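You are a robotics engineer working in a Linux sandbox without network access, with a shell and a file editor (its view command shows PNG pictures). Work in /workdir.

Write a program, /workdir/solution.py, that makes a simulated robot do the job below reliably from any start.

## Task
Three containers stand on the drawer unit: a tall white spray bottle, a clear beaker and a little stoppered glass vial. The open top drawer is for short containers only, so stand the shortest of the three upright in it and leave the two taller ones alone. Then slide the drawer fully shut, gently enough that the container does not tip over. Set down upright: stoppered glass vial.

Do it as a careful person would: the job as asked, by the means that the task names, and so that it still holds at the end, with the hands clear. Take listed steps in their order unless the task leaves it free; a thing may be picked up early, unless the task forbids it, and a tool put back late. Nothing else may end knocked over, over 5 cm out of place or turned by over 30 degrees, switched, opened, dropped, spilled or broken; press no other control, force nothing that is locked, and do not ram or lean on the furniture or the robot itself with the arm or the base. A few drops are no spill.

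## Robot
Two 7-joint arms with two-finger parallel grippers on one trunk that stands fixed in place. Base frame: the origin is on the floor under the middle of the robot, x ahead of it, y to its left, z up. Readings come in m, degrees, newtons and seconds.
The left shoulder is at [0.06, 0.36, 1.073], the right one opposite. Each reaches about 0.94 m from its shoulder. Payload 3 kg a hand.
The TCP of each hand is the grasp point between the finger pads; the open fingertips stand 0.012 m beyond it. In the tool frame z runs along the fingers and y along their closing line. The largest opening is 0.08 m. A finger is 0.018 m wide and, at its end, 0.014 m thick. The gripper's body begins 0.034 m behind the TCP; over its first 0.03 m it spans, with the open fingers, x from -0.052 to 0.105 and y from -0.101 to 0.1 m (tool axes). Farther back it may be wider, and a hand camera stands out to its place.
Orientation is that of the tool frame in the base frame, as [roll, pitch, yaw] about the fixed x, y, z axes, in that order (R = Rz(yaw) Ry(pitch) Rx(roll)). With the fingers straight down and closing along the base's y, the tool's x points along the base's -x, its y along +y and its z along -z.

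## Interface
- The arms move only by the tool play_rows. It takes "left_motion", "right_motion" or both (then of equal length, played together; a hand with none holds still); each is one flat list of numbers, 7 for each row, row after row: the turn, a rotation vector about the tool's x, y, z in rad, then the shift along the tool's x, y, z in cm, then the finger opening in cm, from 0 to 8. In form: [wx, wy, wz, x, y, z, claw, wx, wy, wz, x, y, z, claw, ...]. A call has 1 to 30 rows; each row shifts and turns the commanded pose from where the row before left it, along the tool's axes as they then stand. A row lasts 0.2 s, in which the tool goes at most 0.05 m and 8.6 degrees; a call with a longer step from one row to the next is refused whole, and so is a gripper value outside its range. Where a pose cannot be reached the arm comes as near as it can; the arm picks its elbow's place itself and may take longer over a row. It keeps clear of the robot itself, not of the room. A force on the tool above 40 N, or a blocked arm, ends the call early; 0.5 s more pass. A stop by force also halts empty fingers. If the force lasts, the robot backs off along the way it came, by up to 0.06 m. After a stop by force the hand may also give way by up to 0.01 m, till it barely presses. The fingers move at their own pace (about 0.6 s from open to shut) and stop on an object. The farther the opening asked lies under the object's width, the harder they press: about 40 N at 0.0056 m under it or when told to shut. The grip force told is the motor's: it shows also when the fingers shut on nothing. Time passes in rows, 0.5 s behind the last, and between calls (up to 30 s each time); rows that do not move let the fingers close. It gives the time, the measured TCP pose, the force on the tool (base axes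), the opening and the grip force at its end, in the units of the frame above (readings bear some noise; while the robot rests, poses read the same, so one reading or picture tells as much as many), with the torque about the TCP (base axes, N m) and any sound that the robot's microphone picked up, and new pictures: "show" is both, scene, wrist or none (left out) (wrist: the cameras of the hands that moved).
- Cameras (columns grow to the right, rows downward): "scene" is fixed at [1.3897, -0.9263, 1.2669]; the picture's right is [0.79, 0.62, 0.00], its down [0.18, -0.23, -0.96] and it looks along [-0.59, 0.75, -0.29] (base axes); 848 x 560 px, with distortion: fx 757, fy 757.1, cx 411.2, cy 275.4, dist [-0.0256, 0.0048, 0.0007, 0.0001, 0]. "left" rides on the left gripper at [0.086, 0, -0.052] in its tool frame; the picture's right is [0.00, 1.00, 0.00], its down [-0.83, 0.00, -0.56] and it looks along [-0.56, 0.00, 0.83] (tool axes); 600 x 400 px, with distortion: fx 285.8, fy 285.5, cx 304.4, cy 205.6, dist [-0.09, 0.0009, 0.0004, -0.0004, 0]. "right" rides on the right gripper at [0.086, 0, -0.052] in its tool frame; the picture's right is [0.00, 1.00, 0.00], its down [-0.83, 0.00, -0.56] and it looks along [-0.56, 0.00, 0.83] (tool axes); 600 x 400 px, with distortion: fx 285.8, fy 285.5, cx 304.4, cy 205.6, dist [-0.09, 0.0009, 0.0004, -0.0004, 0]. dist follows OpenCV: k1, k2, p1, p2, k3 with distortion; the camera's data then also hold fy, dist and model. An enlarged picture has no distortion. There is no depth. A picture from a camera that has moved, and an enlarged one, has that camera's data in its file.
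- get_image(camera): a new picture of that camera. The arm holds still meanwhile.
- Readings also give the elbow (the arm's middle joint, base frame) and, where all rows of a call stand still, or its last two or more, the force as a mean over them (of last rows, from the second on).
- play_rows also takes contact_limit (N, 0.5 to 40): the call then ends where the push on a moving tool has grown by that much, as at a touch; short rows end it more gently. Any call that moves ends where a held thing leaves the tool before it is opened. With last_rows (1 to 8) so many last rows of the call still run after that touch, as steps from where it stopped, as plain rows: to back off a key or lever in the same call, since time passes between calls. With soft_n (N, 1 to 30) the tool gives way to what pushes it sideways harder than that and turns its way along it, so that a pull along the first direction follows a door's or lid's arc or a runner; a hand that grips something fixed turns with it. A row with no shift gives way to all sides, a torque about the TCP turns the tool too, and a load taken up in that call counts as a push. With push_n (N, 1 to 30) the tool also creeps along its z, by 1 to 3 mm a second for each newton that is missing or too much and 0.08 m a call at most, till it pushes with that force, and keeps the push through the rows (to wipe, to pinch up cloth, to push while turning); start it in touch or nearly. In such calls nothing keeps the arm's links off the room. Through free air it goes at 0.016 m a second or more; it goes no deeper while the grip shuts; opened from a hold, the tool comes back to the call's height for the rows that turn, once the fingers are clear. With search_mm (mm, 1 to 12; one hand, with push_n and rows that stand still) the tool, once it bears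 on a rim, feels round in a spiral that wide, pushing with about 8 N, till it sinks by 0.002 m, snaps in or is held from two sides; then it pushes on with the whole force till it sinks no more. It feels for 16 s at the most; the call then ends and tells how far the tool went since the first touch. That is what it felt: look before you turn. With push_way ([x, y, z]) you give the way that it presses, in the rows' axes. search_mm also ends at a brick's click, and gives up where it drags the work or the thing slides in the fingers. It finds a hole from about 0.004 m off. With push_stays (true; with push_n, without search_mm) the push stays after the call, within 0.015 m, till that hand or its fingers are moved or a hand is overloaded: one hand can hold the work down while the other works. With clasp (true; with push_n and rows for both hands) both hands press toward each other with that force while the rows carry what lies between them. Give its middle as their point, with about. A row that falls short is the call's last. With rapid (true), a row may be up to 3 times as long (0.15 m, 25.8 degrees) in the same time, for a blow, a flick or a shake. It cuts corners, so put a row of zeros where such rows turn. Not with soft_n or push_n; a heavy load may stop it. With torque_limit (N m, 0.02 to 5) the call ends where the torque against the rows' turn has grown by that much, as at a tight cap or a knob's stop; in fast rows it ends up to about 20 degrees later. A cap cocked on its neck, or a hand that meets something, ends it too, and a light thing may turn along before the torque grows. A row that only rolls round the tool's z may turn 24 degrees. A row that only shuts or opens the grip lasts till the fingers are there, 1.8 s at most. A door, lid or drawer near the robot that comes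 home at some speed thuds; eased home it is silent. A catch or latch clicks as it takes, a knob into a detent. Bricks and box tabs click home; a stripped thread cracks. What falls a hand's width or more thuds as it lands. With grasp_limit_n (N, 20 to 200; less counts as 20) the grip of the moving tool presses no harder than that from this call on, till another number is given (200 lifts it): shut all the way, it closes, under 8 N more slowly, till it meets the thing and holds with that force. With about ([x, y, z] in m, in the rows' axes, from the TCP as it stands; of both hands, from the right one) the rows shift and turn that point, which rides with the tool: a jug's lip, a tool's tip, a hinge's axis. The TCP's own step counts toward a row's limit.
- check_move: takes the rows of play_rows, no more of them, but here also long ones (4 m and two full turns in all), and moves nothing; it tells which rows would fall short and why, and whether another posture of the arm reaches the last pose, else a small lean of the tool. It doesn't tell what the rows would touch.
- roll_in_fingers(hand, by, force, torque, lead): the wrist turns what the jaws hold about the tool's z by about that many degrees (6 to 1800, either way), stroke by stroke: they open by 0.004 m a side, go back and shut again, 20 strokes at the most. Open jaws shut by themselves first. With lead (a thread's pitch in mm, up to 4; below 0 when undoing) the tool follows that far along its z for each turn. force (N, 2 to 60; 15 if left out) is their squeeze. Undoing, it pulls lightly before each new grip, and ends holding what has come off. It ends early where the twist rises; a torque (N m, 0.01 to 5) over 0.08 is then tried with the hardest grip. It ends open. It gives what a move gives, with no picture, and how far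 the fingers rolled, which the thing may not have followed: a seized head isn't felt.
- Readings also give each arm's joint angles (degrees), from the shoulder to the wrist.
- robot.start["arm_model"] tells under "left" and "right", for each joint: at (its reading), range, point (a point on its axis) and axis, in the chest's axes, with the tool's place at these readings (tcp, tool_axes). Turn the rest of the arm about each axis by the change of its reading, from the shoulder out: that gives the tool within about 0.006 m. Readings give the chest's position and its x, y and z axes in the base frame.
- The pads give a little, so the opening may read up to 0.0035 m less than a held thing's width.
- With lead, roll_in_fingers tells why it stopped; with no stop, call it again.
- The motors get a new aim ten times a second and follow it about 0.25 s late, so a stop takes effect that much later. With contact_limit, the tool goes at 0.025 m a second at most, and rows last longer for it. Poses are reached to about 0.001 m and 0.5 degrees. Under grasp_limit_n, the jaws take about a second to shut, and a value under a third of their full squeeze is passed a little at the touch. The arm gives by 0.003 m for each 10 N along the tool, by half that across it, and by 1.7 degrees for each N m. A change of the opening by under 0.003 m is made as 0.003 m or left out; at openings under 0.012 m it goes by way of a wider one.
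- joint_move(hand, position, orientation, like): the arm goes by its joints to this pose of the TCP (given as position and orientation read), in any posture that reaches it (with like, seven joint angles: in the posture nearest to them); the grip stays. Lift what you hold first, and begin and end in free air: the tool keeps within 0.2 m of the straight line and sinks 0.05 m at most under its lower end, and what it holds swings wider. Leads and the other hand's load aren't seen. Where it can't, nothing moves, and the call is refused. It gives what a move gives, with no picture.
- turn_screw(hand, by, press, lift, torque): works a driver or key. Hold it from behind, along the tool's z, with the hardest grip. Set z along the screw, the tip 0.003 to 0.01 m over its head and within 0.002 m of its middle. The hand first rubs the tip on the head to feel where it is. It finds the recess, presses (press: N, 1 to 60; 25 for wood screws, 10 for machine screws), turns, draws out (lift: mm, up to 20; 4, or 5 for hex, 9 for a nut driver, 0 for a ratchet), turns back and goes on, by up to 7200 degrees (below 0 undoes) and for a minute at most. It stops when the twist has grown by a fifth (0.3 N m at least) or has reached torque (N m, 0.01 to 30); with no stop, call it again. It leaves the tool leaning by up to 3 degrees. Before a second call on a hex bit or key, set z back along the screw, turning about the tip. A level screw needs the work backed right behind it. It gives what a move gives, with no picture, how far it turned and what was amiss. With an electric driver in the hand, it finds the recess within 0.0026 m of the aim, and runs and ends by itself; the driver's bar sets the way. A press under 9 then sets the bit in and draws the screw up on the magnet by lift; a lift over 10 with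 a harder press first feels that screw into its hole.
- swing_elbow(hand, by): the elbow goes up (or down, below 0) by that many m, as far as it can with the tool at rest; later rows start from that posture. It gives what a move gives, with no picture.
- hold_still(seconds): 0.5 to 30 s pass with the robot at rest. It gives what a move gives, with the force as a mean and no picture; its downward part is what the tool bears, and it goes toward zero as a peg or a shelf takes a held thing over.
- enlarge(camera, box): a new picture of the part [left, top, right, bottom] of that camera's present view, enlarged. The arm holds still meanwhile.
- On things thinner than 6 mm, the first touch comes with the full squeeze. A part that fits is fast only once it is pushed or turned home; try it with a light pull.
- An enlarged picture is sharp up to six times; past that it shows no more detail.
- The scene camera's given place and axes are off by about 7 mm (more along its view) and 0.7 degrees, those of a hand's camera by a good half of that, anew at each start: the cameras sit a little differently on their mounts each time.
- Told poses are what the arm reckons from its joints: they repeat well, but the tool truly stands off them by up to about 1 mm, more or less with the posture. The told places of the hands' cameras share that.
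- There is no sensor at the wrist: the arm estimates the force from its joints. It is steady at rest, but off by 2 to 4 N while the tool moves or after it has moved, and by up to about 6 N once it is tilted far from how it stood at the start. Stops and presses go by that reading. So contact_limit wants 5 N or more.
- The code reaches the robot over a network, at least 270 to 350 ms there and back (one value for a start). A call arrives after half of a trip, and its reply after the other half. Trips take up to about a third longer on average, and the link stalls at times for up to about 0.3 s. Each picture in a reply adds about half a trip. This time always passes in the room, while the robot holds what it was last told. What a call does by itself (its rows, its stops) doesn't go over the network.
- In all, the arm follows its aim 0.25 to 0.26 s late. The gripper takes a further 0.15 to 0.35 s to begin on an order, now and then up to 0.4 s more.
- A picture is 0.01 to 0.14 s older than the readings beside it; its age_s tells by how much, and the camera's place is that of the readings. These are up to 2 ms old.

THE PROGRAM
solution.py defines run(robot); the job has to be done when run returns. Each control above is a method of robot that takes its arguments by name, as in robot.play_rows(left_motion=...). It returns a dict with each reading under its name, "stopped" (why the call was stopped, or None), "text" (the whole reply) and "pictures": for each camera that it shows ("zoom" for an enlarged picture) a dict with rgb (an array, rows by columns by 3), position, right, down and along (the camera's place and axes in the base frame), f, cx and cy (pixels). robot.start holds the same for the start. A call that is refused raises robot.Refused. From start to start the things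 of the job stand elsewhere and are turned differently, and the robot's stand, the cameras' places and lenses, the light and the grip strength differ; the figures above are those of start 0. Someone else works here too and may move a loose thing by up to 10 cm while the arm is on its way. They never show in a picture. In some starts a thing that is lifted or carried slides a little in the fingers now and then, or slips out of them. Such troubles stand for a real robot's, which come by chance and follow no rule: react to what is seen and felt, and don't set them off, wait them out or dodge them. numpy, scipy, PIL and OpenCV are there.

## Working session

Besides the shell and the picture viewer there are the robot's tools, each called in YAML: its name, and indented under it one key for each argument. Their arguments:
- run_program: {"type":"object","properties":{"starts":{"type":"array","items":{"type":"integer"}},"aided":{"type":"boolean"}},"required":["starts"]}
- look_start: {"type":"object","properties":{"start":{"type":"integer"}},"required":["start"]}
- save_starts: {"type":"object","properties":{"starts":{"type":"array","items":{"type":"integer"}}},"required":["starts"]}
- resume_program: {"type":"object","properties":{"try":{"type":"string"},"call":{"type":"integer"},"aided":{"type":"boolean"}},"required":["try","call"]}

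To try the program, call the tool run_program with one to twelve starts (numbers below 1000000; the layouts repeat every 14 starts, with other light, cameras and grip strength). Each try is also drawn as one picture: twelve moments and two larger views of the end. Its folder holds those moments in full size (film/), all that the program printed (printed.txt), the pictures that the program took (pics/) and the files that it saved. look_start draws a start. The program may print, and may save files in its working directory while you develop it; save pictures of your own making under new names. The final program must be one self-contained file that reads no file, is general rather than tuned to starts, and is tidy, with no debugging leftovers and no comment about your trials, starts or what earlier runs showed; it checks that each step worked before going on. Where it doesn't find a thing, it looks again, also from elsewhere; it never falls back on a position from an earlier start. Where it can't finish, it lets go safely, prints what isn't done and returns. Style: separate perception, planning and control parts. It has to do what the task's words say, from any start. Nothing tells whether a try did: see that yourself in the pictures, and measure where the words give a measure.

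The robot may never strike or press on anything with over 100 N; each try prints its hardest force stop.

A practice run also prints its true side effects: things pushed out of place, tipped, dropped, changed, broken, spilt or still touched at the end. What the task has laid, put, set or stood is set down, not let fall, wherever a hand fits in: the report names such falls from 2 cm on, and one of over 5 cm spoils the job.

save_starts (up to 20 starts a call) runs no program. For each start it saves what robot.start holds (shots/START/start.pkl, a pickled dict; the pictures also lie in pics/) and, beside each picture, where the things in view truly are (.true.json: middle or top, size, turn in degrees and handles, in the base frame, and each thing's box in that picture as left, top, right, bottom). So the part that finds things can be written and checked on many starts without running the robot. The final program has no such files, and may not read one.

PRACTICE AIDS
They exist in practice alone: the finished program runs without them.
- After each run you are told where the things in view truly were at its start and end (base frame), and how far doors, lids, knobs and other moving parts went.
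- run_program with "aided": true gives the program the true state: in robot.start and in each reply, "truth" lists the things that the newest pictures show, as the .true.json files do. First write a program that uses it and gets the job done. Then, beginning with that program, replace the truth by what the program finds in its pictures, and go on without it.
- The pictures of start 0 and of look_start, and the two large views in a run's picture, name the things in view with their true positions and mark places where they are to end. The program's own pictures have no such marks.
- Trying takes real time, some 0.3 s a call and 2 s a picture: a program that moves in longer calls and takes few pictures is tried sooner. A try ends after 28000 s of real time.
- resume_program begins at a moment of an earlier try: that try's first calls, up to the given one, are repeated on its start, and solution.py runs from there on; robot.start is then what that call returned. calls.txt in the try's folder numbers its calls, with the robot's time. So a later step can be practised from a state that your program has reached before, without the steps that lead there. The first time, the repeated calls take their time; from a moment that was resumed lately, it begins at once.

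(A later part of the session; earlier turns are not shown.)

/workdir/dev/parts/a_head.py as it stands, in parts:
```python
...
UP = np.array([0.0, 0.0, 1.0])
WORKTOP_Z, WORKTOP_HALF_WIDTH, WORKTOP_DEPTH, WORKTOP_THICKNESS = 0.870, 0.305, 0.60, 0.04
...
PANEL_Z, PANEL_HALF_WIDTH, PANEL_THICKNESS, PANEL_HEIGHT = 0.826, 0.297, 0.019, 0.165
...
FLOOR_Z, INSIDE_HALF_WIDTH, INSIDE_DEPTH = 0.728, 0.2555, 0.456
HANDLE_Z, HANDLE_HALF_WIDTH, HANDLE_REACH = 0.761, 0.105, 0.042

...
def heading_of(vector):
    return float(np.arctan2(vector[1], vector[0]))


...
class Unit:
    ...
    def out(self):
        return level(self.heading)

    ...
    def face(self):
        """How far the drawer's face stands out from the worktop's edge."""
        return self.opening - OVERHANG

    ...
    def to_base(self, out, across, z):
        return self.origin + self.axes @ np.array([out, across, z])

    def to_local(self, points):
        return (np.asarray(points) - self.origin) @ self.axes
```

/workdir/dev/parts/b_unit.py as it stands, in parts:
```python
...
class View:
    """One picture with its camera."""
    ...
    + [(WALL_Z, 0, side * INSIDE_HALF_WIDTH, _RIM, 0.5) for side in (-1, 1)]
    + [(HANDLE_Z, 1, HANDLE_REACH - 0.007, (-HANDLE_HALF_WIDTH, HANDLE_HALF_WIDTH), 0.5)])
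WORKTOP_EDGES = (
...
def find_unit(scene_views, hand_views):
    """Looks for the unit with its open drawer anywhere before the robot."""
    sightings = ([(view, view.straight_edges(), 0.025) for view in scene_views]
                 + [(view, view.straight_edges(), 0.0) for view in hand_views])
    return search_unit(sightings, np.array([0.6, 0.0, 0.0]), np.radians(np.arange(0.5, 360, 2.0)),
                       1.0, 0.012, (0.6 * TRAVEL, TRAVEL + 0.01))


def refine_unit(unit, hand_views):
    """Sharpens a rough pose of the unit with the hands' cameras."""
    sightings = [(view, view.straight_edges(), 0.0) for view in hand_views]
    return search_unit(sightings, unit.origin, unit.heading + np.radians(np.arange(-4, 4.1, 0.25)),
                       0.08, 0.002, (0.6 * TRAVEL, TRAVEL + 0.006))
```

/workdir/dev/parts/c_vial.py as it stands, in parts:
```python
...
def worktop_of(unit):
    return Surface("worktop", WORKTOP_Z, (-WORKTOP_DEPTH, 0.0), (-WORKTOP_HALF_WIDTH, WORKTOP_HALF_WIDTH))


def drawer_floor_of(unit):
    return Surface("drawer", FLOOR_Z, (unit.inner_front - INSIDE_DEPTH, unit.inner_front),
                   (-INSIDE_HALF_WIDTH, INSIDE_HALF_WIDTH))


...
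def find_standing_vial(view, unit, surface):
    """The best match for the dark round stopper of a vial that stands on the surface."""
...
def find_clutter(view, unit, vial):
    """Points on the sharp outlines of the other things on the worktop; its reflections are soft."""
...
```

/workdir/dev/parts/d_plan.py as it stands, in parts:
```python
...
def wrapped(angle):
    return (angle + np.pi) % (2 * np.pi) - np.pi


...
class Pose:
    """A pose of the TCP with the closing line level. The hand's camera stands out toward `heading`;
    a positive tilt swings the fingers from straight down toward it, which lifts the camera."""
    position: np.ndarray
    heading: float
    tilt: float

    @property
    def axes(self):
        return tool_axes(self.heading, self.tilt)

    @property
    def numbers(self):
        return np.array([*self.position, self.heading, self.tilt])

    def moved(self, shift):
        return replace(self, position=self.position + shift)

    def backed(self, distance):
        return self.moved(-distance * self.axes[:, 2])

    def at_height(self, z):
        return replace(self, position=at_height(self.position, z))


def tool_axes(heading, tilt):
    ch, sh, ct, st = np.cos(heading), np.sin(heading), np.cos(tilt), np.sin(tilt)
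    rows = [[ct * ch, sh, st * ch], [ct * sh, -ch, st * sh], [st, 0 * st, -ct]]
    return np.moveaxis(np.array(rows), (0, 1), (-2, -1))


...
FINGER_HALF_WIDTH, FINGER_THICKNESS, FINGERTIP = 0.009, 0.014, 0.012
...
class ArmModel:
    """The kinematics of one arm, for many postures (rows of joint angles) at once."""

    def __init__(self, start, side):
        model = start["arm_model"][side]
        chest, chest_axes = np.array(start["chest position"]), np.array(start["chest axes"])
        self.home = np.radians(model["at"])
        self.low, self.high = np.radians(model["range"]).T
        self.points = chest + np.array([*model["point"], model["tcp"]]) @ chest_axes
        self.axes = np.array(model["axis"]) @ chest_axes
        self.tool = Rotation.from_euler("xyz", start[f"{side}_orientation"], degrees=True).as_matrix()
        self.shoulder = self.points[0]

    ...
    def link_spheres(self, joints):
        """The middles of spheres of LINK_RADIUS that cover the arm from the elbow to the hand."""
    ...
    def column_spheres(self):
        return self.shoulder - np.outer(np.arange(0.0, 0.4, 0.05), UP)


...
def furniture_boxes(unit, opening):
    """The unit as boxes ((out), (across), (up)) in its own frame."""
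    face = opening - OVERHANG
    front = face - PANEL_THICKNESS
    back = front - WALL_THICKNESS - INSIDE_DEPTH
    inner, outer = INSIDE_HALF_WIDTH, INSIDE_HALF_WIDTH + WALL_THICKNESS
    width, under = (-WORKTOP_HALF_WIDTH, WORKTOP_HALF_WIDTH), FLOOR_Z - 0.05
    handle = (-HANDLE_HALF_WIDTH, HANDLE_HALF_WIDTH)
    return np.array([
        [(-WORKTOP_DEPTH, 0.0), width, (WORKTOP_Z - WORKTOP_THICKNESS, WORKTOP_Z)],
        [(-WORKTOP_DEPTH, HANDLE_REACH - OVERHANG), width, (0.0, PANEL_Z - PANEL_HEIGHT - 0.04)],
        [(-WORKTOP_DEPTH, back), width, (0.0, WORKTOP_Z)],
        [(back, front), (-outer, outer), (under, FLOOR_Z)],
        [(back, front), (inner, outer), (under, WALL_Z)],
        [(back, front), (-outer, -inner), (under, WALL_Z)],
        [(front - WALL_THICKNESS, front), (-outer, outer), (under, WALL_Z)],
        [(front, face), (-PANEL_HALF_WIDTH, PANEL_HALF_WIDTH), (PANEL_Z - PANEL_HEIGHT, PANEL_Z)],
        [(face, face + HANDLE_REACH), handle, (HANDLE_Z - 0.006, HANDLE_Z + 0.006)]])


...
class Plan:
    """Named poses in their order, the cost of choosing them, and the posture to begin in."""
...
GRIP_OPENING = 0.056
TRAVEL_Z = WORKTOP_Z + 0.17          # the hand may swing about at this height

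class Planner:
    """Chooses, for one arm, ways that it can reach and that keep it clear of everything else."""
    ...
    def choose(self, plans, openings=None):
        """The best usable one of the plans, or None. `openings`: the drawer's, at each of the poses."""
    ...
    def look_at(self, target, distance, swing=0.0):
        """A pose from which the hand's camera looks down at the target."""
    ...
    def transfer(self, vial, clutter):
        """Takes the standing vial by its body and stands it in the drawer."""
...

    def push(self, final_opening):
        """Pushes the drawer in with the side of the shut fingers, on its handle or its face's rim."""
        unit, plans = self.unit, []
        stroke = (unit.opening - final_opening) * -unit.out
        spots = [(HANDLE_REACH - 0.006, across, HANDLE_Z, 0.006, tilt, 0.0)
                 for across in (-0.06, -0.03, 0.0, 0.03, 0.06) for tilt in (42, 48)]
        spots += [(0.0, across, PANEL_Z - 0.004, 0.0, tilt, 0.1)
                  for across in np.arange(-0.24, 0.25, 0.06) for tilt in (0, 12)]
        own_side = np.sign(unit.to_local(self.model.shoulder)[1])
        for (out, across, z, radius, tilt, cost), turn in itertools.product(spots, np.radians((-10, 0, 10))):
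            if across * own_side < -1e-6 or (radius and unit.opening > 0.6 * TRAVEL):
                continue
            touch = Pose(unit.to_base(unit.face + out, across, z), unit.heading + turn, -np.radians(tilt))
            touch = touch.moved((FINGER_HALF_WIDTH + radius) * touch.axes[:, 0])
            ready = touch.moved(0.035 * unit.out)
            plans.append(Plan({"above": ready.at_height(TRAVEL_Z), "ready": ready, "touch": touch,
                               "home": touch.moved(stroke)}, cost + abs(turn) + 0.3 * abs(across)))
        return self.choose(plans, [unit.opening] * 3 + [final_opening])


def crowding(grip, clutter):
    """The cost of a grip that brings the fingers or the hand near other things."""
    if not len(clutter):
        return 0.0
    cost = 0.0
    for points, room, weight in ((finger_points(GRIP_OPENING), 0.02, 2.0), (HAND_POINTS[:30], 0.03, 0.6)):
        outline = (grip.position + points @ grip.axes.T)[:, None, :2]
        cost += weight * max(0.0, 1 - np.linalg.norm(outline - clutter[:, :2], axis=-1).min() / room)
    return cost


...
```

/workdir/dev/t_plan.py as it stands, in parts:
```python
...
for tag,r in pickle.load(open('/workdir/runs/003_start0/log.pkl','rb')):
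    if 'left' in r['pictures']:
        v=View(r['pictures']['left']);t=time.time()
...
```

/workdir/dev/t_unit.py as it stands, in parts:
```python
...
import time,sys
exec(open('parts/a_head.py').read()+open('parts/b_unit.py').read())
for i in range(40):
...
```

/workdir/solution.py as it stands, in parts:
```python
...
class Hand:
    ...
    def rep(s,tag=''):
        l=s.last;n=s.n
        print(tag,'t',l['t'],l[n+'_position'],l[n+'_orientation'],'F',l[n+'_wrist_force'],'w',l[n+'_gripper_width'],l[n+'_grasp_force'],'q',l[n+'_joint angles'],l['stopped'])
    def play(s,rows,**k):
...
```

```bash
cd /workdir/dev; python3 - <<'E'
s=open('parts/d_plan.py').read()
i=s.index('    def push(self');j=s.index('\n\ndef crowding')
s=s[:i]+'''    def push(self, final_opening):
        """Pushes the drawer in with the shut fingertips, on its handle or the upper rim of its face."""
        unit, touches, plans = self.unit, [], []
        own_side = np.sign(unit.to_local(self.model.shoulder)[1])
        inward = unit.heading + np.pi
        for across, turn, tilt in itertools.product((0.0, 0.08, 0.16, 0.24), np.radians(np.arange(-45, 46, 15)),
                                                    np.radians((15, 30))):
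            touch = Pose(unit.to_base(unit.face, own_side * across, PANEL_Z - 0.006), inward + turn, tilt)
            lead = np.abs(unit.out @ touch.axes) @ (FINGER_HALF_WIDTH, FINGER_THICKNESS, FINGERTIP)
            touches.append((touch.moved(lead * unit.out), 0.1 + 0.3 * abs(turn) + abs(across - 0.08)))
        if final_opening == 0:       # only the handle stands proud of the worktop in the end
            for across, turn, tilt in itertools.product((0.0, 0.04), np.radians((-10, 0, 10)), np.radians((68, 76))):
                bar = unit.to_base(unit.face + HANDLE_REACH - HANDLE_RADIUS, own_side * across, HANDLE_Z)
                touches.append((Pose(bar, inward + turn, tilt).backed(FINGERTIP + HANDLE_RADIUS), abs(turn)))
        for touch, cost in touches:
            ready = touch.moved(RUN_UP * unit.out)
            plans.append(Plan({"above": ready.at_height(CLEAR_Z), "ready": ready, "touch": touch,
                               "home": touch.moved((final_opening - unit.opening) * unit.out)}, cost))
        return self.choose(plans, [unit.opening] * 3 + [final_opening])
'''+s[j:]
s=s.replace("TRAVEL_Z = WORKTOP_Z + 0.17          # the hand may swing about at this height","""RUN_UP = 0.035                       # from where the fingers come down to where they meet the drawer
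CLEAR_Z = PANEL_Z + 0.13             # the hand may swing about over the drawer at this height""")
s=s.replace("(HANDLE_Z - 0.006, HANDLE_Z + 0.006)","(HANDLE_Z - HANDLE_RADIUS, HANDLE_Z + HANDLE_RADIUS)")
open('parts/d_plan.py','w').write(s)
s=open('parts/a_head.py').read()
s=s.replace("HANDLE_REACH = 0.761, 0.105, 0.042","HANDLE_REACH, HANDLE_RADIUS = 0.761, 0.105, 0.041, 0.006")
open('parts/a_head.py','w').write(s)
s=open('parts/b_unit.py').read()
s=s.replace("HANDLE_REACH - 0.007","HANDLE_REACH - HANDLE_RADIUS")
open('parts/b_unit.py','w').write(s)
E
cat > parts/e_control.py <<'E'

# ======================================================================================
# Control
# ======================================================================================

class Trouble(Exception):
    """A step didn't work out."""


ROW_TIME, ROWS_PER_CALL = 0.2, 30
GRIP_FORCE = 25.0


class Arm:
    """Moves one arm and keeps its newest readings."""

    def __init__(self, robot, side):
        self.robot, self.side, self.reply = robot, side, robot.start
        self.model = ArmModel(robot.start, side)
        self.opening = self.width

    def reading(self, name):
        return np.asarray(self.reply[f"{self.side}_{name}"], float)

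    @property
    def position(self):
        return self.reading("position")

    @property
    def axes(self):
        return Rotation.from_euler("xyz", self.reading("orientation"), degrees=True).as_matrix()

    @property
    def pose(self):
        axes = self.axes
        return Pose(self.position, heading_of(np.cross(UP, axes[:, 1])), np.arctan2(axes[2, 0], -axes[2, 2]))

    @property
    def width(self):
        return float(self.reading("gripper_width"))

    def body_spheres(self):
        joints = np.radians(self.reading("joint angles"))[None]
        return np.vstack([self.model.link_spheres(joints)[0], self.model.column_spheres(), self.position])

    def look(self):
        return View(self.robot.get_image(camera=self.side)["pictures"][self.side])

    def play(self, rows, **options):
        """Plays the rows; gives the reason if they were stopped, else None."""
        claw = float(np.clip(100 * self.opening, 0, 8))
        for begin in range(0, len(rows), ROWS_PER_CALL):
            motion = [float(value) for row in rows[begin:begin + ROWS_PER_CALL] for value in (*row, claw)]
            self.reply = self.robot.play_rows(**{f"{self.side}_motion": motion}, **options)
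            if self.reply["stopped"]:
                return self.reply["stopped"]
        return None

    def rows_through(self, poses, speed, eased):
        rows, here, axes = [], self.pose.numbers, self.axes
        for pose in poses:
            begin, change = here, pose.numbers - here
            change[3] = wrapped(change[3])
            steps = max(np.linalg.norm(change[:3]) / (speed * ROW_TIME), np.linalg.norm(change[3:]) / np.radians(7))
            shares = np.linspace(0, 1, 1 + max(1, int(np.ceil(steps * (1.5 if eased else 1)))))[1:]
            for share in (3 - 2 * shares) * shares ** 2 if eased else shares:
                there = begin + share * change
                next_axes = tool_axes(there[3], there[4])
                rows.append([*Rotation.from_matrix(axes.T @ next_axes).as_rotvec(), *(100 * (there - here)[:3] @ axes)])
                here, axes = there, next_axes
        return rows

    def move(self, *poses, speed=0.2):
        """Goes through free air by way of the poses."""
        stopped = self.play(self.rows_through(poses, speed, eased=True))
        if stopped:
            raise Trouble(stopped)
        if np.linalg.norm(self.position - poses[-1].position) > 0.012:
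            raise Trouble("the arm fell short of its goal")

    def feel_toward(self, pose, speed, force):
        """Creeps toward the pose; tells whether it met something on the way."""
        return self.play(self.rows_through([pose], speed, eased=False), contact_limit=force) is not None

    def take_posture(self, pose, joints):
        """Goes to the pose by the joints, which lets the wrist turn right round."""
        self.reply = self.robot.joint_move(
            hand=self.side, position=pose.position.tolist(), like=np.degrees(joints).tolist(),
            orientation=Rotation.from_matrix(pose.axes).as_euler("xyz", degrees=True).tolist())
        if self.reply["stopped"]:
            raise Trouble(self.reply["stopped"])

    def set_fingers(self, opening):
        self.opening = opening
        self.play([np.zeros(6)], grasp_limit_n=GRIP_FORCE)

    def tuck_in(self):
        """Draws the hand up and back before its own shoulder, out of the other arm's way."""
        self.move(replace(self.pose, position=self.model.shoulder + np.array([0.40, 0.0, 0.22])))

E
cat > parts/f_job.py <<'E'

def run(robot):
    V={c:View(p) for c,p in robot.start['pictures'].items()}
    unit=find_unit([V['scene']],[V['left'],V['right']]); print(unit)
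    arm,idle=Arm(robot,'left'),Arm(robot,'right')
    idle.tuck_in()
    P=Planner(arm.model,unit,idle.body_spheres())
    pl=P.look_at(unit.to_base(unit.inner_front/2,0,FLOOR_Z),.52)
    arm.take_posture(pl['look'],pl.joints); v1=arm.look()
    pl=P.look_at(unit.to_base(-.14,-.05,WORKTOP_Z),.36)
    arm.move(pl['look']); v2=arm.look()
    unit=P.unit=refine_unit(unit,[V['left'],V['right'],v1,v2]); print(unit)
    arm.opening=GRIP_OPENING
    view=v2
    for k in range(4):
        vial=find_standing_vial(view,unit,worktop_of(unit)); print(vial)
        pl=P.transfer(vial,find_clutter(view,unit,vial)); print(pl,P.last_ease)
        arm.move(pl['above']); view=arm.look()
        v=find_standing_vial(view,unit,worktop_of(unit)); print(v)
        if v is None or np.linalg.norm(v.foot-vial.foot)>.012:
            arm.move(P.look_at(unit.to_base(-.14,-.05,WORKTOP_Z),.36)['look']); view=arm.look(); continue
        arm.move(pl['grip'].moved(v.foot-vial.foot).backed(.055),speed=.1); view=arm.look()
        v=find_standing_vial(view,unit,worktop_of(unit)); print(v)
        if v is None or np.linalg.norm(v.foot-vial.foot)>.012:
            arm.move(P.look_at(unit.to_base(-.14,-.05,WORKTOP_Z),.36)['look']); view=arm.look(); continue
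        break
    d=v.foot-vial.foot
    arm.move(pl['grip'].moved(d),speed=.06); arm.look()
    arm.set_fingers(0); arm.look()
    try:
        arm.move(pl['lifted'].moved(d),speed=.05); arm.look()
        arm.move(pl['over'],speed=.15); arm.look()
        arm.move(pl['down'].moved(.02*UP),speed=.15); arm.look()
        robot.get_image(camera='scene')
        print(arm.feel_toward(pl['down'].moved(-.006*UP),.0075,6)); arm.look()
    except Trouble as e:
        print('TROUBLE',e); arm.look(); robot.get_image(camera='scene')
        arm.opening=.08
        arm.move(arm.pose.moved(.1*UP)); arm.look()
        arm.move(P.look_at(unit.to_base(-.14,-.05,WORKTOP_Z),.36)['look']); arm.look()
        arm.move(P.look_at(unit.to_base(unit.inner_front/2,0,FLOOR_Z),.42)['look']); arm.look()
        return
    arm.set_fingers(GRIP_OPENING)
    arm.move(arm.pose.backed(.055),speed=.06); print(find_standing_vial(arm.look(),unit,drawer_floor_of(unit)))
    arm.move(arm.pose.at_height(CLEAR_Z))
    arm.opening=0
    pl=P.push(.22); print(pl,P.last_ease)
    arm.move(pl['above'],pl['ready']); arm.look()
    print(arm.feel_toward(pl['home'],.025,15))
    arm.move(arm.pose.moved(.03*unit.out),arm.pose.moved(.04*unit.out).at_height(CLEAR_Z))
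    P.unit=replace(unit,opening=.22)
    pl=P.push(0); print(pl,P.last_ease)
    arm.move(pl['above']); arm.look(); arm.move(pl['ready']); arm.look()
    print(arm.feel_toward(pl['home'].moved(.015*unit.out),.025,15))
    print(arm.feel_toward(pl['home'].moved(-.02*unit.out),.0075,12))
    print('short by',(arm.position-pl['home'].position)@unit.out); arm.look()
    arm.move(arm.pose.moved(.06*unit.out),speed=.08); arm.look()
    arm.move(arm.pose.moved(.06*unit.out).at_height(CLEAR_Z)); arm.look(); robot.get_image(camera='scene')
E
cat > parts/z_dev.py <<'E'

_run=run
class _Spy:
    def __init__(s,r): s._r=r; s.start=r.start; s.Refused=r.Refused; s.n=0; s.log=[]
    def __getattr__(s,name):
        f=getattr(s._r,name)
        def g(**k):
            s.n+=1; l=f(**k)
            side='right' if 'right_motion' in k or k.get('hand')=='right' else 'left'
            if side+'_position' in l:
                print('  #',s.n,name[:5],'t',l['t'],l[side+'_position'],l[side+'_orientation'],'F',l[side+'_wrist_force'],'w',l[side+'_gripper_width'],l[side+'_grasp_force'],'q',[round(x) for x in l[side+'_joint angles']],l['stopped'] or '',[x for x in l['text'].split('\n') if not x.startswith(('left','right','t:','chest','stopped'))] or '')
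            else:
                tr=[(t['centre'],t.get('tilt')) for t in l.get('truth') or [] if t['name']=='stoppered vial']
                print('  #',s.n,name,k,tr or '')
                if l.get('truth') is not None: s.log.append((s.n,l['truth']))
            return l
        return g
def run(robot):
    np.set_printoptions(precision=4,suppress=True,linewidth=250,legacy='1.25')
    s=_Spy(robot)
    try: _run(s)
    finally:
        if s.log:
            import json; json.dump(s.log,open('truth.json','w'))
E
cat > build.sh <<'E'
#!/bin/bash
cd /workdir/dev/parts
cat a_head.py b_unit.py c_vial.py d_plan.py e_control.py f_job.py > /workdir/solution.py
if [ "$1" = final ]; then sed -i '/#DEV/d' /workdir/solution.py; else cat $@ z_dev.py >> /workdir/solution.py; fi
E
chmod +x build.sh; ./build.sh; export OPENBLAS_NUM_THREADS=1; python3 t_plan.py | grep -E " p[12]"
```

```text
0 p1 touch [ 0.428 -0.08   0.82 ] h91 t15 q[ 46.  23.   8. 105. -22.  57. -70.] ease 1.00 0.2s
0 p2 touch [ 0.243 -0.04   0.768] h75 t68 q[ 36.  39.  15.  92. -78.  84. -50.] ease 1.00 0.3s
1 p1 touch [ 0.428 -0.08   0.82 ] h100 t15 q[ 57.  26.   5.  99. -19.  61. -64.] ease 1.00 0.2s
1 p2 touch [0.243 0.    0.768] h84 t68 q[ 57.  47.  -1.  76. -65.  87. -55.] ease 1.00 0.2s
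3 p1 touch [ 0.428 -0.08   0.82 ] h91 t15 q[ 52.  23.  -0. 105. -18.  56. -72.] ease 1.00 0.2s
3 p2 touch [ 0.243 -0.04   0.768] h75 t68 q[ 51.  38.  -4.  93. -69.  76. -51.] ease 1.00 0.2s
6 p1 touch [ 0.428 -0.08   0.82 ] h103 t15 q[ 62.  38.   3.  79. -17.  68. -63.] ease 1.00 0.2s
6 p2 touch [ 0.242 -0.043  0.768] h78 t68 q[ 62.  45.  -3.  81. -68.  80. -55.] ease 1.00 0.2s
7 p1 touch [ 0.431 -0.08   0.82 ] h94 t15 q[ 66.  31.   5.  92. -20.  61. -70.] ease 0.95 0.2s
7 p2 touch [ 0.243 -0.04   0.768] h92 t68 q[ 66.  46.   0.  79. -60.  93. -50.] ease 1.00 0.2s
9 p1 touch [ 0.43 -0.08  0.82] h109 t30 q[ 26.  -7.   7. 144. -27.  63. -40.] ease 0.93 0.2s
9 p2 touch [ 0.243 -0.     0.768] h82 t68 q[ -4.  10.  23. 136. -64.  85. -31.] ease 1.00 0.2s
10 p1 touch [ 0.428 -0.08   0.82 ] h91 t15 q[ 50.  23.   2. 105. -19.  56. -71.] ease 1.00 0.2s
10 p2 touch [ 0.243 -0.04   0.768] h75 t68 q[ 41.  38.   9.  92. -76.  82. -50.] ease 1.00 0.2s
11 p1 touch [ 0.431 -0.08   0.82 ] h94 t15 q[ 68.  31.   3.  92. -18.  61. -71.] ease 0.93 0.2s
11 p2 touch [ 0.243 -0.04   0.768] h92 t68 q[ 65.  46.   1.  79. -61.  94. -50.] ease 1.00 0.2s
```

run_program:
  starts: [1,3,4,7,9,10]
  aided: true

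```text
start 1: the program ran to its end; ended at 101 s after 44 calls; force stops 0; side effects: none; picture: runs/004_start1/film.png
truly, at the start (base frame, m): stoppered vial middle [0.783, 0.277, 0.894], turned -135.0 degrees; top supply unit drawer inside top [0.68, -0.027, 0.728], turned -45.0 degrees; top supply unit drawer middle [0.634, -0.073, 0.744], slid to 0.445 (shut 0.0, open 0.445); rubber stopper middle [0.783, 0.277, 0.916], turned -135.0 degrees; waste beaker middle [0.983, 0.293, 0.917], turned -135.0 degrees
truly, at the end (base frame, m): top supply unit drawer middle [0.949, 0.242, 0.744], slid to -0.0 (shut 0.0, open 0.445); cleanroom sponge middle [0.989, 0.112, 0.883]; inspection lamp button middle [0.428, -0.755, 1.177], slid to -0.0 (shut 0.0, open 0.004); waste beaker middle [0.983, 0.293, 0.917], turned -135.0 degrees
truly, parts that move: top supply unit drawer slides from 0 (shut) to 445 (open) mm: 445 at the start, 0 to 445 on the way, -0 at the end; second supply unit drawer slides from 0 (shut) to 445 (open) mm: 0 at the start, 0 to 0 on the way, 0 at the end; third supply unit drawer slides from 0 (shut) to 445 (open) mm: 0 at the start, 0 to 0 on the way, 0 at the end; inspection lamp button slides from 0 (shut) to 4 (open) mm: -0 at the start, -0 to -0 on the way, -0 at the end
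, -0.088, 0.752], 0)]
  # 29 play_ t 64.4 [0.4594, -0.034, 0.8205] [179.8, -14.6, 45.3] F [-2.9, -6.4, 3.4] w 0.0 0.5 q [82, 32, -34, 124, 5, 30, -87]  
  # 30 play_ t 69.9 [0.5399, 0.047, 0.82] [179.9, -14.7, 45.2] F [-3.6, -5.4, 2.1] w 0.0 0.5 q [70, 33, -34, 124, 6, 27, -99]  
False
  # 31 play_ t 72.4 [0.512, 0.0204, 0.9552] [-180.0, -14.7, 45.4] F [-0.6, -0.1, -0.6] w 0.0 0.1 q [82, 15, -43, 124, -6, 44, -90]  
Plan(poses={'above': Pose(position=array([ 0.5742, -0.0881,  0.956 ]), heading=7.0773101168370065, tilt=1.1868238913561442), 'ready': Pose(position=array([ 0.5742, -0.0881,  0.7677]), heading=7.0773101168370065, tilt=1.1868238913561442), 'touch': Pose(position=array([ 0.5987, -0.0632,  0.7677]), heading=7.0773101168370065, tilt=1.1868238913561442), 'home': Pose(position=array([0.7529, 0.0937, 0.7677]), heading=7.0773101168370065, tilt=1.1868238913561442)}, cost=0.0, joints=array([ 0.9702,  0.7282,  0.0221,  1.4983, -1.154 ,  1.5039, -0.8879])) 1.0
  # 32 play_ t 75.9 [0.5742, -0.0887, 0.9551] [179.9, -68.0, 45.7] F [-1.4, 1.7, 1.2] w 0.0 0.1 q [94, 56, -52, 89, -28, 66, -66]  
  # 33 get_image {'camera': 'left'} [([0.851, 0.07, 0.752], 0)]
  # 34 play_ t 78.9 [0.5752, -0.0872, 0.7676] [179.9, -68.0, 45.7] F [-0.5, 2.0, 1.9] w 0.0 0.1 q [86, 75, -44, 78, -24, 62, -56]  
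  # 35 get_image {'camera': 'left'} [([0.851, 0.07, 0.752], 0)]
  # 36 play_ t 86.3 [0.6787, 0.0163, 0.7693] [-180.0, -67.9, 45.4] F [-1.9, -3.6, 1.3] w 0.0 0.5 q [77, 75, -48, 84, -28, 48, -58]  
  # 37 play_ t 90.8 [0.7427, 0.0824, 0.7702] [-179.9, -68.3, 45.3] F [-2.2, 1.7, 2.5] w 0.0 0.0 q [69, 78, -51, 81, -28, 41, -60]  ['heard: click']
False
  # 38 play_ t 94.4 [0.7504, 0.0899, 0.77] [-180.0, -68.3, 45.4] F [-2.4, 1.4, 2.4] w 0.0 0.1 q [68, 79, -51, 80, -29, 41, -61] stopped in row 14 (left hand): the force on the tool changed by as much as was asked; the commanded pose now lies on the row's line, as far along as the tool got 
True
short by 0.004486906094682024
  # 39 get_image {'camera': 'left'} [([1.01, 0.229, 0.752], 0)]
  # 40 play_ t 97.0 [0.7078, 0.0479, 0.7698] [-180.0, -68.3, 45.3] F [0.5, 3.9, 0.9] w 0.0 0.0 q [74, 76, -49, 83, -29, 44, -59]  
  # 41 get_image {'camera': 'left'} [([1.01, 0.229, 0.752], 0)]
  # 42 play_ t 100.0 [0.6664, 0.0051, 0.9567] [-179.9, -68.2, 45.2] F [0.1, 1.1, -0.4] w 0.0 0.1 q [86, 56, -57, 94, -32, 52, -68]  
  # 43 get_image {'camera': 'left'} [([1.01, 0.229, 0.752], 0)]
  # 44 get_image {'camera': 'scene'} [([1.01, 0.229, 0.752], 0)]

start 3: the program ran to its end; ended at 102 s after 44 calls; force stops 0; side effects: none; picture: runs/004_start3/film.png
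truly, at the start (base frame, m): stoppered vial middle [0.95, 0.252, 0.894], turned -135.0 degrees; top supply unit drawer inside top [0.75, 0.043, 0.728], turned -45.0 degrees; top supply unit drawer middle [0.705, -0.002, 0.744], slid to 0.445 (shut 0.0, open 0.445); rubber stopper middle [0.95, 0.252, 0.916], turned -135.0 degrees
truly, at the end (base frame, m): top supply unit drawer middle [1.02, 0.313, 0.744], slid to -0.0 (shut 0.0, open 0.445); inspection lamp button middle [0.499, -0.685, 1.177], slid to -0.0 (shut 0.0, open 0.004); cleanroom sponge middle [1.059, 0.183, 0.883]
truly, parts that move: top supply unit drawer slides from 0 (shut) to 445 (open) mm: 445 at the start, -0 to 445 on the way, -0 at the end; second supply unit drawer slides from 0 (shut) to 445 (open) mm: 0 at the start, 0 to 0 on the way, 0 at the end; third supply unit drawer slides from 0 (shut) to 445 (open) mm: 0 at the start, 0 to 0 on the way, 0 at the end; inspection lamp button slides from 0 (shut) to 4 (open) mm: -0 at the start, -0 to -0 on the way, -0 at the end
752], 0)]
  # 29 play_ t 64.4 [0.58, -0.0124, 0.8207] [179.8, -15.1, 44.9] F [-1.1, -1.1, -2.2] w 0.0 23.7 q [77, 46, -41, 107, 22, 37, -107]  
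  # 30 play_ t 69.8 [0.6603, 0.0682, 0.823] [179.9, -15.1, 45.0] F [-4.9, -1.4, -1.8] w 0.0 23.5 q [65, 48, -41, 102, 24, 37, -118]  
False
  # 31 play_ t 72.5 [0.6328, 0.0411, 0.9571] [179.8, -15.2, 45.0] F [1.9, 0.7, -1.6] w 0.0 23.2 q [77, 35, -51, 105, 16, 49, -113]  
Plan(poses={'above': Pose(position=array([ 0.6366, -0.0132,  0.956 ]), heading=7.064220147447049, tilt=1.1868238913561442), 'ready': Pose(position=array([ 0.6366, -0.0132,  0.7677]), heading=7.064220147447049, tilt=1.1868238913561442), 'touch': Pose(position=array([0.6615, 0.0115, 0.7677]), heading=7.064220147447049, tilt=1.1868238913561442), 'home': Pose(position=array([0.8177, 0.1663, 0.7677]), heading=7.064220147447049, tilt=1.1868238913561442)}, cost=0.0, joints=array([ 0.8828,  0.6572, -0.0672,  1.6263, -1.2165,  1.3269, -0.8955])) 1.0
  # 32 play_ t 76.0 [0.6368, -0.0139, 0.9559] [-179.4, -68.0, 44.1] F [-1.3, 3.5, -1.6] w 0.0 23.4 q [99, 69, -70, 98, -8, 49, -81]  
  # 33 get_image {'camera': 'left'} [([0.921, 0.14, 0.752], 0)]
  # 34 play_ t 79.1 [0.6363, -0.0132, 0.7676] [179.8, -68.0, 45.2] F [0.8, 1.4, 0.3] w 0.0 23.2 q [91, 86, -60, 87, -3, 47, -69]  
  # 35 get_image {'camera': 'left'} [([0.921, 0.14, 0.752], 0)]
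  # 36 play_ t 86.6 [0.738, 0.0881, 0.7678] [-179.9, -68.1, 44.8] F [-6.1, -0.5, 2.4] w 0.0 23.1 q [76, 87, -60, 84, -9, 36, -70]  
  # 37 play_ t 91.3 [0.8052, 0.1547, 0.7665] [-179.7, -68.0, 44.3] F [-0.3, 0.7, -0.8] w 0.0 23.1 q [64, 88, -60, 76, -14, 32, -71]  
False
  # 38 play_ t 94.9 [0.8151, 0.1645, 0.7673] [178.8, -67.9, 45.7] F [-0.3, 0.1, 0.2] w 0.0 23.4 q [62, 88, -60, 75, -14, 31, -71] stopped in row 14 (left hand): the force on the tool changed by as much as was asked; the commanded pose now lies on the row's line, as far along as the tool got ['heard: click']
True
short by 0.003170303418820716
  # 39 get_image {'camera': 'left'} [([1.081, 0.299, 0.752], 0)]
  # 40 play_ t 97.6 [0.7727, 0.1226, 0.7669] [-179.9, -68.1, 44.5] F [2.4, 1.5, 1.6] w 0.0 23.8 q [69, 86, -59, 81, -14, 34, -69]  
  # 41 get_image {'camera': 'left'} [([1.081, 0.299, 0.752], 0)]
  # 42 play_ t 100.6 [0.7305, 0.0798, 0.9562] [-179.9, -68.0, 44.4] F [0.4, 2.3, -1.9] w 0.0 23.1 q [84, 66, -67, 96, -17, 38, -79]  
  # 43 get_image {'camera': 'left'} [([1.081, 0.299, 0.752], 0)]
  # 44 get_image {'camera': 'scene'} [([1.081, 0.299, 0.752], 0)]

start 4: the program ran to its end; ended at 102 s after 44 calls; force stops 0; side effects: none; picture: runs/004_start4/film.png
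truly, at the start (base frame, m): stoppered vial middle [0.833, 0.369, 0.894], turned -135.0 degrees; top supply unit drawer inside top [0.75, 0.043, 0.728], turned -45.0 degrees; top supply unit drawer middle [0.705, -0.002, 0.744], slid to 0.445 (shut 0.0, open 0.445)
truly, at the end (base frame, m): top supply unit drawer middle [1.02, 0.313, 0.744], slid to -0.0 (shut 0.0, open 0.445); inspection lamp button middle [0.499, -0.685, 1.177], slid to -0.0 (shut 0.0, open 0.004); cleanroom sponge middle [1.059, 0.183, 0.883]; waste beaker middle [1.032, 0.385, 0.917], turned -135.0 degrees
truly, parts that move: top supply unit drawer slides from 0 (shut) to 445 (open) mm: 445 at the start, 0 to 445 on the way, -0 at the end; inspection lamp button slides from 0 (shut) to 4 (open) mm: -0 at the start, -0 to -0 on the way, -0 at the end; second supply unit drawer slides from 0 (shut) to 445 (open) mm: 0 at the start, 0 to 0 on the way, 0 at the end; third supply unit drawer slides from 0 (shut) to 445 (open) mm: 0 at the start, 0 to 0 on the way, 0 at the end
 0.752], 0)]
  # 29 play_ t 66.5 [0.5898, -0.0106, 0.8198] [179.9, -14.8, 44.5] F [-5.5, -3.8, -1.6] w 0.0 0.0 q [43, 37, -6, 106, -19, 37, -83]  
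  # 30 play_ t 71.7 [0.6678, 0.0663, 0.8199] [179.9, -14.9, 44.5] F [-4.9, -3.9, 1.5] w 0.0 1.1 q [33, 40, -6, 101, -18, 36, -93]  
False
  # 31 play_ t 74.2 [0.64, 0.039, 0.9553] [179.9, -14.9, 44.4] F [0.7, -1.1, -0.7] w 0.0 0.0 q [37, 25, -6, 103, -16, 50, -94]  
Plan(poses={'above': Pose(position=array([ 0.6439, -0.0129,  0.956 ]), heading=7.0598568243170625, tilt=1.1868238913561442), 'ready': Pose(position=array([ 0.6439, -0.0129,  0.7677]), heading=7.0598568243170625, tilt=1.1868238913561442), 'touch': Pose(position=array([0.6689, 0.0116, 0.7677]), heading=7.0598568243170625, tilt=1.1868238913561442), 'home': Pose(position=array([0.8258, 0.1658, 0.7677]), heading=7.0598568243170625, tilt=1.1868238913561442)}, cost=0.0, joints=array([ 0.5964,  0.6901,  0.291 ,  1.599 , -1.3981,  1.4633, -0.875 ])) 1.0
  # 32 play_ t 77.6 [0.6446, -0.0132, 0.9556] [-179.1, -68.0, 44.1] F [0.1, -0.5, 0.4] w 0.0 0.1 q [63, 40, -21, 92, -60, 69, -55]  
  # 33 get_image {'camera': 'left'} [([0.927, 0.147, 0.752], 0)]
  # 34 play_ t 80.7 [0.6447, -0.0133, 0.7676] [179.6, -68.1, 44.6] F [-0.1, 0.3, 0.2] w 0.0 0.0 q [61, 62, -20, 82, -60, 63, -44]  
  # 35 get_image {'camera': 'left'} [([0.927, 0.147, 0.752], 0)]
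  # 36 play_ t 88.1 [0.7503, 0.0901, 0.7691] [-179.9, -68.1, 44.4] F [-4.8, -1.3, -0.6] w 0.0 1.0 q [50, 66, -24, 78, -64, 53, -47]  
  # 37 play_ t 92.6 [0.8155, 0.1541, 0.7702] [-179.9, -68.2, 44.4] F [-1.3, -1.4, 0.9] w 0.0 0.0 q [42, 70, -26, 70, -65, 48, -52]  ['heard: click']
False
  # 38 play_ t 95.9 [0.821, 0.1596, 0.7703] [-179.5, -67.9, 44.1] F [-0.8, -1.5, 1.0] w 0.0 0.1 q [40, 71, -26, 68, -64, 48, -52] stopped in row 12 (left hand): the force on the tool changed by as much as was asked; the commanded pose now lies on the row's line, as far along as the tool got 
True
short by 0.0078172227724676
  # 39 get_image {'camera': 'left'} [([1.083, 0.303, 0.752], 0)]
  # 40 play_ t 98.4 [0.7781, 0.1177, 0.7698] [-179.5, -68.0, 44.2] F [1.1, 1.5, 0.7] w 0.0 0.2 q [46, 67, -25, 75, -65, 51, -49]  
  # 41 get_image {'camera': 'left'} [([1.083, 0.303, 0.752], 0)]
  # 42 play_ t 101.3 [0.7349, 0.0759, 0.9559] [179.3, -67.9, 45.2] F [0.3, -0.8, -0.5] w 0.0 0.1 q [54, 42, -25, 91, -65, 58, -57]  
  # 43 get_image {'camera': 'left'} [([1.083, 0.303, 0.752], 0)]
  # 44 get_image {'camera': 'scene'} [([1.083, 0.303, 0.752], 0)]

start 7: the program ran to its end; ended at 102 s after 44 calls; force stops 0; side effects: none; picture: runs/004_start7/film.png
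truly, at the start (base frame, m): stoppered vial middle [0.796, 0.123, 0.894], turned -135.0 degrees; top supply unit drawer inside top [0.609, -0.098, 0.728], turned -45.0 degrees; top supply unit drawer middle [0.564, -0.143, 0.744], slid to 0.445 (shut 0.0, open 0.445); rubber stopper middle [0.796, 0.123, 0.916], turned -135.0 degrees; cleanroom sponge middle [0.918, 0.041, 0.883]; waste beaker middle [0.995, 0.139, 0.917], turned -135.0 degrees
truly, at the end (base frame, m): top supply unit drawer middle [0.878, 0.171, 0.744], slid to -0.0 (shut 0.0, open 0.445); cleanroom sponge middle [0.918, 0.041, 0.883]
truly, parts that move: top supply unit drawer slides from 0 (shut) to 445 (open) mm: 445 at the start, -0 to 445 on the way, -0 at the end; second supply unit drawer slides from 0 (shut) to 445 (open) mm: 0 at the start, 0 to 0 on the way, 0 at the end; third supply unit drawer slides from 0 (shut) to 445 (open) mm: 0 at the start, 0 to 0 on the way, 0 at the end
.8 [0.4386, -0.1626, 0.8209] [179.7, -14.8, 14.7] F [-2.4, -4.7, -1.6] w 0.0 26.6 q [81, 39, -26, 109, 3, 31, -107]  
  # 30 play_ t 70.3 [0.5181, -0.0826, 0.821] [179.7, -14.8, 14.7] F [-3.4, -6.3, -0.6] w 0.0 27.3 q [71, 37, -26, 113, 4, 26, -118]  
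False
  # 31 play_ t 72.8 [0.4906, -0.109, 0.9552] [179.9, -14.8, 14.8] F [-2.4, 1.9, -1.5] w 0.0 27.2 q [81, 23, -33, 112, -1, 42, -114]  
Plan(poses={'above': Pose(position=array([ 0.5   , -0.1578,  0.956 ]), heading=7.0685834705770345, tilt=1.1868238913561442), 'ready': Pose(position=array([ 0.5   , -0.1578,  0.7677]), heading=7.0685834705770345, tilt=1.1868238913561442), 'touch': Pose(position=array([ 0.5247, -0.133 ,  0.7677]), heading=7.0685834705770345, tilt=1.1868238913561442), 'home': Pose(position=array([0.6803, 0.0225, 0.7677]), heading=7.0685834705770345, tilt=1.1868238913561442)}, cost=0.0, joints=array([ 1.1407,  0.8069,  0.0007,  1.3593, -1.0564,  1.6281, -0.8896])) 0.9926699340196288
  # 32 play_ t 76.7 [0.5001, -0.1576, 0.9557] [-179.3, -68.3, 44.3] F [-3.7, 2.1, 1.3] w 0.0 26.2 q [100, 59, -51, 81, -24, 76, -67]  
  # 33 get_image {'camera': 'left'} [([0.779, -0.004, 0.752], 0)]
  # 34 play_ t 79.7 [0.5, -0.1577, 0.7676] [-179.3, -67.9, 44.5] F [-3.6, 3.7, 0.7] w 0.0 27.0 q [92, 78, -43, 69, -19, 73, -58]  
  # 35 get_image {'camera': 'left'} [([0.779, -0.004, 0.752], 0)]
  # 36 play_ t 87.3 [0.6032, -0.0544, 0.7686] [179.3, -67.7, 45.7] F [-8.4, 0.1, 0.9] w 0.0 26.7 q [86, 75, -48, 83, -22, 55, -58]  
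  # 37 play_ t 91.7 [0.6677, 0.0121, 0.7693] [179.4, -67.8, 45.7] F [-3.7, 1.7, 0.6] w 0.0 26.2 q [80, 77, -50, 86, -24, 47, -59]  
False
  # 38 play_ t 95.4 [0.6781, 0.0202, 0.7695] [179.4, -67.9, 45.7] F [-4.8, 1.2, 1.2] w 0.0 26.7 q [79, 77, -51, 85, -24, 46, -60] stopped in row 14 (left hand): the force on the tool changed by as much as was asked; the commanded pose now lies on the row's line, as far along as the tool got ['heard: click']
True
short by 0.0031701280854376335
  # 39 get_image {'camera': 'left'} [([0.94, 0.157, 0.752], 0)]
  # 40 play_ t 98.0 [0.6356, -0.0218, 0.7686] [-179.3, -67.9, 44.4] F [-1.7, 1.2, 1.2] w 0.0 26.7 q [83, 76, -48, 84, -24, 51, -59]  
  # 41 get_image {'camera': 'left'} [([0.94, 0.157, 0.752], 0)]
  # 42 play_ t 101.0 [0.5926, -0.0649, 0.9561] [179.5, -67.9, 45.6] F [-1.7, 2.2, 0.6] w 0.0 26.5 q [95, 57, -56, 93, -27, 61, -68]  
  # 43 get_image {'camera': 'left'} [([0.94, 0.157, 0.752], 0)]
  # 44 get_image {'camera': 'scene'} [([0.94, 0.157, 0.752], 0)]

start 9: the program ran to its end; ended at 96 s after 44 calls; force stops 0; side effects: none; picture: runs/004_start9/film.png
truly, at the start (base frame, m): stoppered vial middle [0.437, 0.8, 0.894], turned -90.0 degrees; top supply unit drawer inside top [0.5, 0.511, 0.728], turned 0.0 degrees; top supply unit drawer middle [0.5, 0.447, 0.744], slid to 0.445 (shut 0.0, open 0.445); rubber stopper middle [0.437, 0.8, 0.916], turned -90.0 degrees
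truly, at the end (base frame, m): top supply unit drawer middle [0.5, 0.892, 0.744], slid to -0.0 (shut 0.0, open 0.445); cleanroom sponge middle [0.62, 0.828, 0.883]; inspection lamp button middle [0.837, -0.181, 1.177], slid to -0.0 (shut 0.0, open 0.004); waste beaker middle [0.567, 0.952, 0.917], turned -90.0 degrees
truly, parts that move: top supply unit drawer slides from 0 (shut) to 445 (open) mm: 445 at the start, 0 to 445 on the way, -0 at the end; digital scale tare button slides from 0 (shut) to 2 (open) mm: -0 at the start, -0 to -0 on the way, -0 at the end; second supply unit drawer slides from 0 (shut) to 445 (open) mm: 0 at the start, 0 to 0 on the way, 0 at the end; third supply unit drawer slides from 0 (shut) to 445 (open) mm: 0 at the start, 0 to 0 on the way, 0 at the end; inspection lamp button slides from 0 (shut) to 4 (open) mm: -0 at the start, -0 to -0 on the way, -0 at the end
t'} [([0.599, 0.482, 0.752], 0)]
  # 29 play_ t 60.9 [0.4184, 0.3569, 0.8195] [-179.8, -30.0, 89.4] F [-1.6, -4.1, 0.5] w 0.0 16.5 q [-20, 8, 27, 155, -60, 39, -29]  
  # 30 play_ t 66.4 [0.4191, 0.4714, 0.8195] [-179.8, -30.0, 89.4] F [-0.5, -3.5, 0.3] w 0.0 15.6 q [-29, 8, 16, 155, -74, 33, -35]  
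False
  # 31 play_ t 68.8 [0.4181, 0.4318, 0.9562] [179.6, -29.9, 89.7] F [-0.6, -0.3, -1.0] w 0.0 16.3 q [-21, -21, 20, 161, -34, 43, -66]  
Plan(poses={'above': Pose(position=array([0.4991, 0.3974, 0.956 ]), heading=7.849618310844497, tilt=1.1868238913561442), 'ready': Pose(position=array([0.4991, 0.3974, 0.7677]), heading=7.849618310844497, tilt=1.1868238913561442), 'touch': Pose(position=array([0.4993, 0.4324, 0.7677]), heading=7.849618310844497, tilt=1.1868238913561442), 'home': Pose(position=array([0.5002, 0.6524, 0.7677]), heading=7.849618310844497, tilt=1.1868238913561442)}, cost=0.0, joints=array([-0.1   ,  0.159 ,  0.4205,  2.397 , -1.1424,  1.4699, -0.5514])) 1.0
  # 32 play_ t 71.6 [0.4997, 0.3977, 0.9554] [-179.7, -68.1, 89.6] F [-0.3, 1.5, -0.2] w 0.0 16.7 q [-19, 11, 38, 137, -67, 87, -31]  
  # 33 get_image {'camera': 'left'} [([0.599, 0.715, 0.752], 0)]
  # 34 play_ t 74.5 [0.4994, 0.3983, 0.7679] [-179.8, -68.2, 89.5] F [-0.3, 0.9, 0.3] w 0.0 16.8 q [-12, 42, 28, 127, -81, 89, -11]  
  # 35 get_image {'camera': 'left'} [([0.599, 0.715, 0.752], 0)]
  # 36 play_ t 81.8 [0.4997, 0.5454, 0.768] [-179.6, -68.0, 89.4] F [-2.0, -2.0, 0.8] w 0.0 16.8 q [-24, 38, 20, 131, -95, 79, -14]  
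  # 37 play_ t 86.2 [0.501, 0.6366, 0.7688] [-179.8, -68.1, 89.5] F [0.5, 1.1, 0.7] w 0.0 16.7 q [-30, 38, 14, 129, -104, 72, -17]  ['heard: click']
False
  # 38 play_ t 89.1 [0.5007, 0.6431, 0.7692] [-179.7, -67.9, 89.5] F [-0.5, 0.6, 0.9] w 0.0 16.3 q [-30, 38, 14, 128, -105, 72, -17] stopped in row 10 (left hand): the force on the tool changed by as much as was asked; the commanded pose now lies on the row's line, as far along as the tool got 
True
short by 0.009336944102264474
  # 39 get_image {'camera': 'left'} [([0.599, 0.93, 0.752], 0)]
  # 40 play_ t 91.6 [0.5004, 0.5835, 0.7689] [179.2, -68.1, 90.4] F [0.0, 2.8, -0.5] w 0.0 16.9 q [-26, 38, 17, 131, -99, 76, -15]  
  # 41 get_image {'camera': 'left'} [([0.599, 0.93, 0.752], 0)]
  # 42 play_ t 94.5 [0.4997, 0.5232, 0.9555] [-179.4, -68.2, 89.0] F [-1.5, 1.1, -1.6] w 0.0 16.0 q [-23, 6, 24, 142, -79, 74, -34]  
  # 43 get_image {'camera': 'left'} [([0.599, 0.93, 0.752], 0)]
  # 44 get_image {'camera': 'scene'}

start 10: the program ran to its end; ended at 98 s after 44 calls; force stops 0; side effects: none; picture: runs/004_start10/film.png
truly, at the start (base frame, m): stoppered vial middle [0.915, 0.349, 0.894], turned -135.0 degrees; top supply unit drawer inside top [0.75, 0.043, 0.728], turned -45.0 degrees; top supply unit drawer middle [0.705, -0.002, 0.744], slid to 0.445 (shut 0.0, open 0.445)
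truly, at the end (base frame, m): top supply unit drawer middle [1.02, 0.313, 0.744], slid to -0.0 (shut 0.0, open 0.445); inspection lamp button middle [0.499, -0.685, 1.177], slid to -0.0 (shut 0.0, open 0.004); cleanroom sponge middle [1.059, 0.183, 0.883]
truly, parts that move: top supply unit drawer slides from 0 (shut) to 445 (open) mm: 445 at the start, 0 to 445 on the way, -0 at the end; second supply unit drawer slides from 0 (shut) to 445 (open) mm: 0 at the start, 0 to 0 on the way, 0 at the end; alcohol spray bottle trigger turns from 0 (shut) to 20 (open) degrees: -0 at the start, -0 to -0 on the way, -0 at the end; third supply unit drawer slides from 0 (shut) to 445 (open) mm: 0 at the start, 0 to 0 on the way, 0 at the end; inspection lamp button slides from 0 (shut) to 4 (open) mm: -0 at the start, -0 to -0 on the way, -0 at the end
, 0)]
  # 29 play_ t 62.0 [0.5824, -0.0126, 0.8195] [-179.6, -14.8, 44.5] F [-3.4, -1.8, -0.6] w 0.0 32.7 q [72, 44, -36, 107, 16, 37, -104]  
  # 30 play_ t 67.6 [0.6671, 0.0716, 0.8196] [-179.6, -14.8, 44.6] F [-3.6, -0.6, -0.7] w 0.0 33.1 q [60, 47, -35, 101, 17, 36, -115]  
False
  # 31 play_ t 70.0 [0.6386, 0.0447, 0.9556] [179.8, -14.8, 44.7] F [0.2, 1.6, -0.9] w 0.0 33.2 q [70, 32, -44, 104, 10, 48, -110]  
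Plan(poses={'above': Pose(position=array([ 0.6404, -0.0096,  0.956 ]), heading=7.064220147447049, tilt=1.1868238913561442), 'ready': Pose(position=array([ 0.6404, -0.0096,  0.7677]), heading=7.064220147447049, tilt=1.1868238913561442), 'touch': Pose(position=array([0.6653, 0.015 , 0.7677]), heading=7.064220147447049, tilt=1.1868238913561442), 'home': Pose(position=array([0.8215, 0.1699, 0.7677]), heading=7.064220147447049, tilt=1.1868238913561442)}, cost=0.0, joints=array([ 0.6993,  0.6632,  0.1564,  1.621 , -1.3293,  1.4092, -0.8745])) 1.0
  # 32 play_ t 73.4 [0.6408, -0.0101, 0.9559] [179.6, -68.1, 45.2] F [2.3, 0.0, -1.1] w 0.0 33.3 q [96, 63, -66, 97, -18, 50, -75]  
  # 33 get_image {'camera': 'left'} [([0.924, 0.148, 0.752], 0)]
  # 34 play_ t 76.3 [0.6405, -0.0087, 0.767] [179.7, -68.1, 45.2] F [2.6, -0.4, -0.4] w 0.0 32.5 q [88, 81, -56, 87, -13, 47, -64]  
  # 35 get_image {'camera': 'left'} [([0.924, 0.148, 0.752], 0)]
  # 36 play_ t 83.6 [0.7453, 0.0952, 0.7689] [179.7, -67.9, 45.2] F [-1.1, -1.9, 0.0] w 0.0 33.6 q [74, 84, -58, 84, -15, 36, -68]  
  # 37 play_ t 88.0 [0.8101, 0.1601, 0.77] [179.8, -68.0, 45.1] F [1.4, 0.4, -0.6] w 0.0 33.2 q [62, 88, -60, 76, -14, 32, -71]  ['heard: click']
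False
  # 38 play_ t 91.0 [0.8163, 0.1652, 0.7697] [-178.9, -68.0, 43.9] F [0.3, -1.1, 1.2] w 0.0 33.0 q [61, 88, -60, 74, -15, 32, -71] stopped in row 11 (left hand): the force on the tool changed by as much as was asked; the commanded pose now lies on the row's line, as far along as the tool got 
True
short by 0.007025101858007975
  # 39 get_image {'camera': 'left'} [([1.078, 0.302, 0.752], 0)]
  # 40 play_ t 93.5 [0.7731, 0.1231, 0.7692] [179.7, -68.0, 45.1] F [2.8, 1.1, -1.0] w 0.0 33.1 q [69, 86, -59, 81, -15, 34, -68]  
  # 41 get_image {'camera': 'left'} [([1.078, 0.302, 0.752], 0)]
  # 42 play_ t 96.4 [0.7299, 0.0812, 0.9559] [179.7, -68.0, 45.1] F [2.1, 0.6, -0.8] w 0.0 33.6 q [84, 66, -67, 96, -18, 39, -79]  
  # 43 get_image {'camera': 'left'} [([1.078, 0.302, 0.752], 0)]
  # 44 get_image {'camera': 'scene'} [([1.078, 0.302, 0.752], 0)]
```

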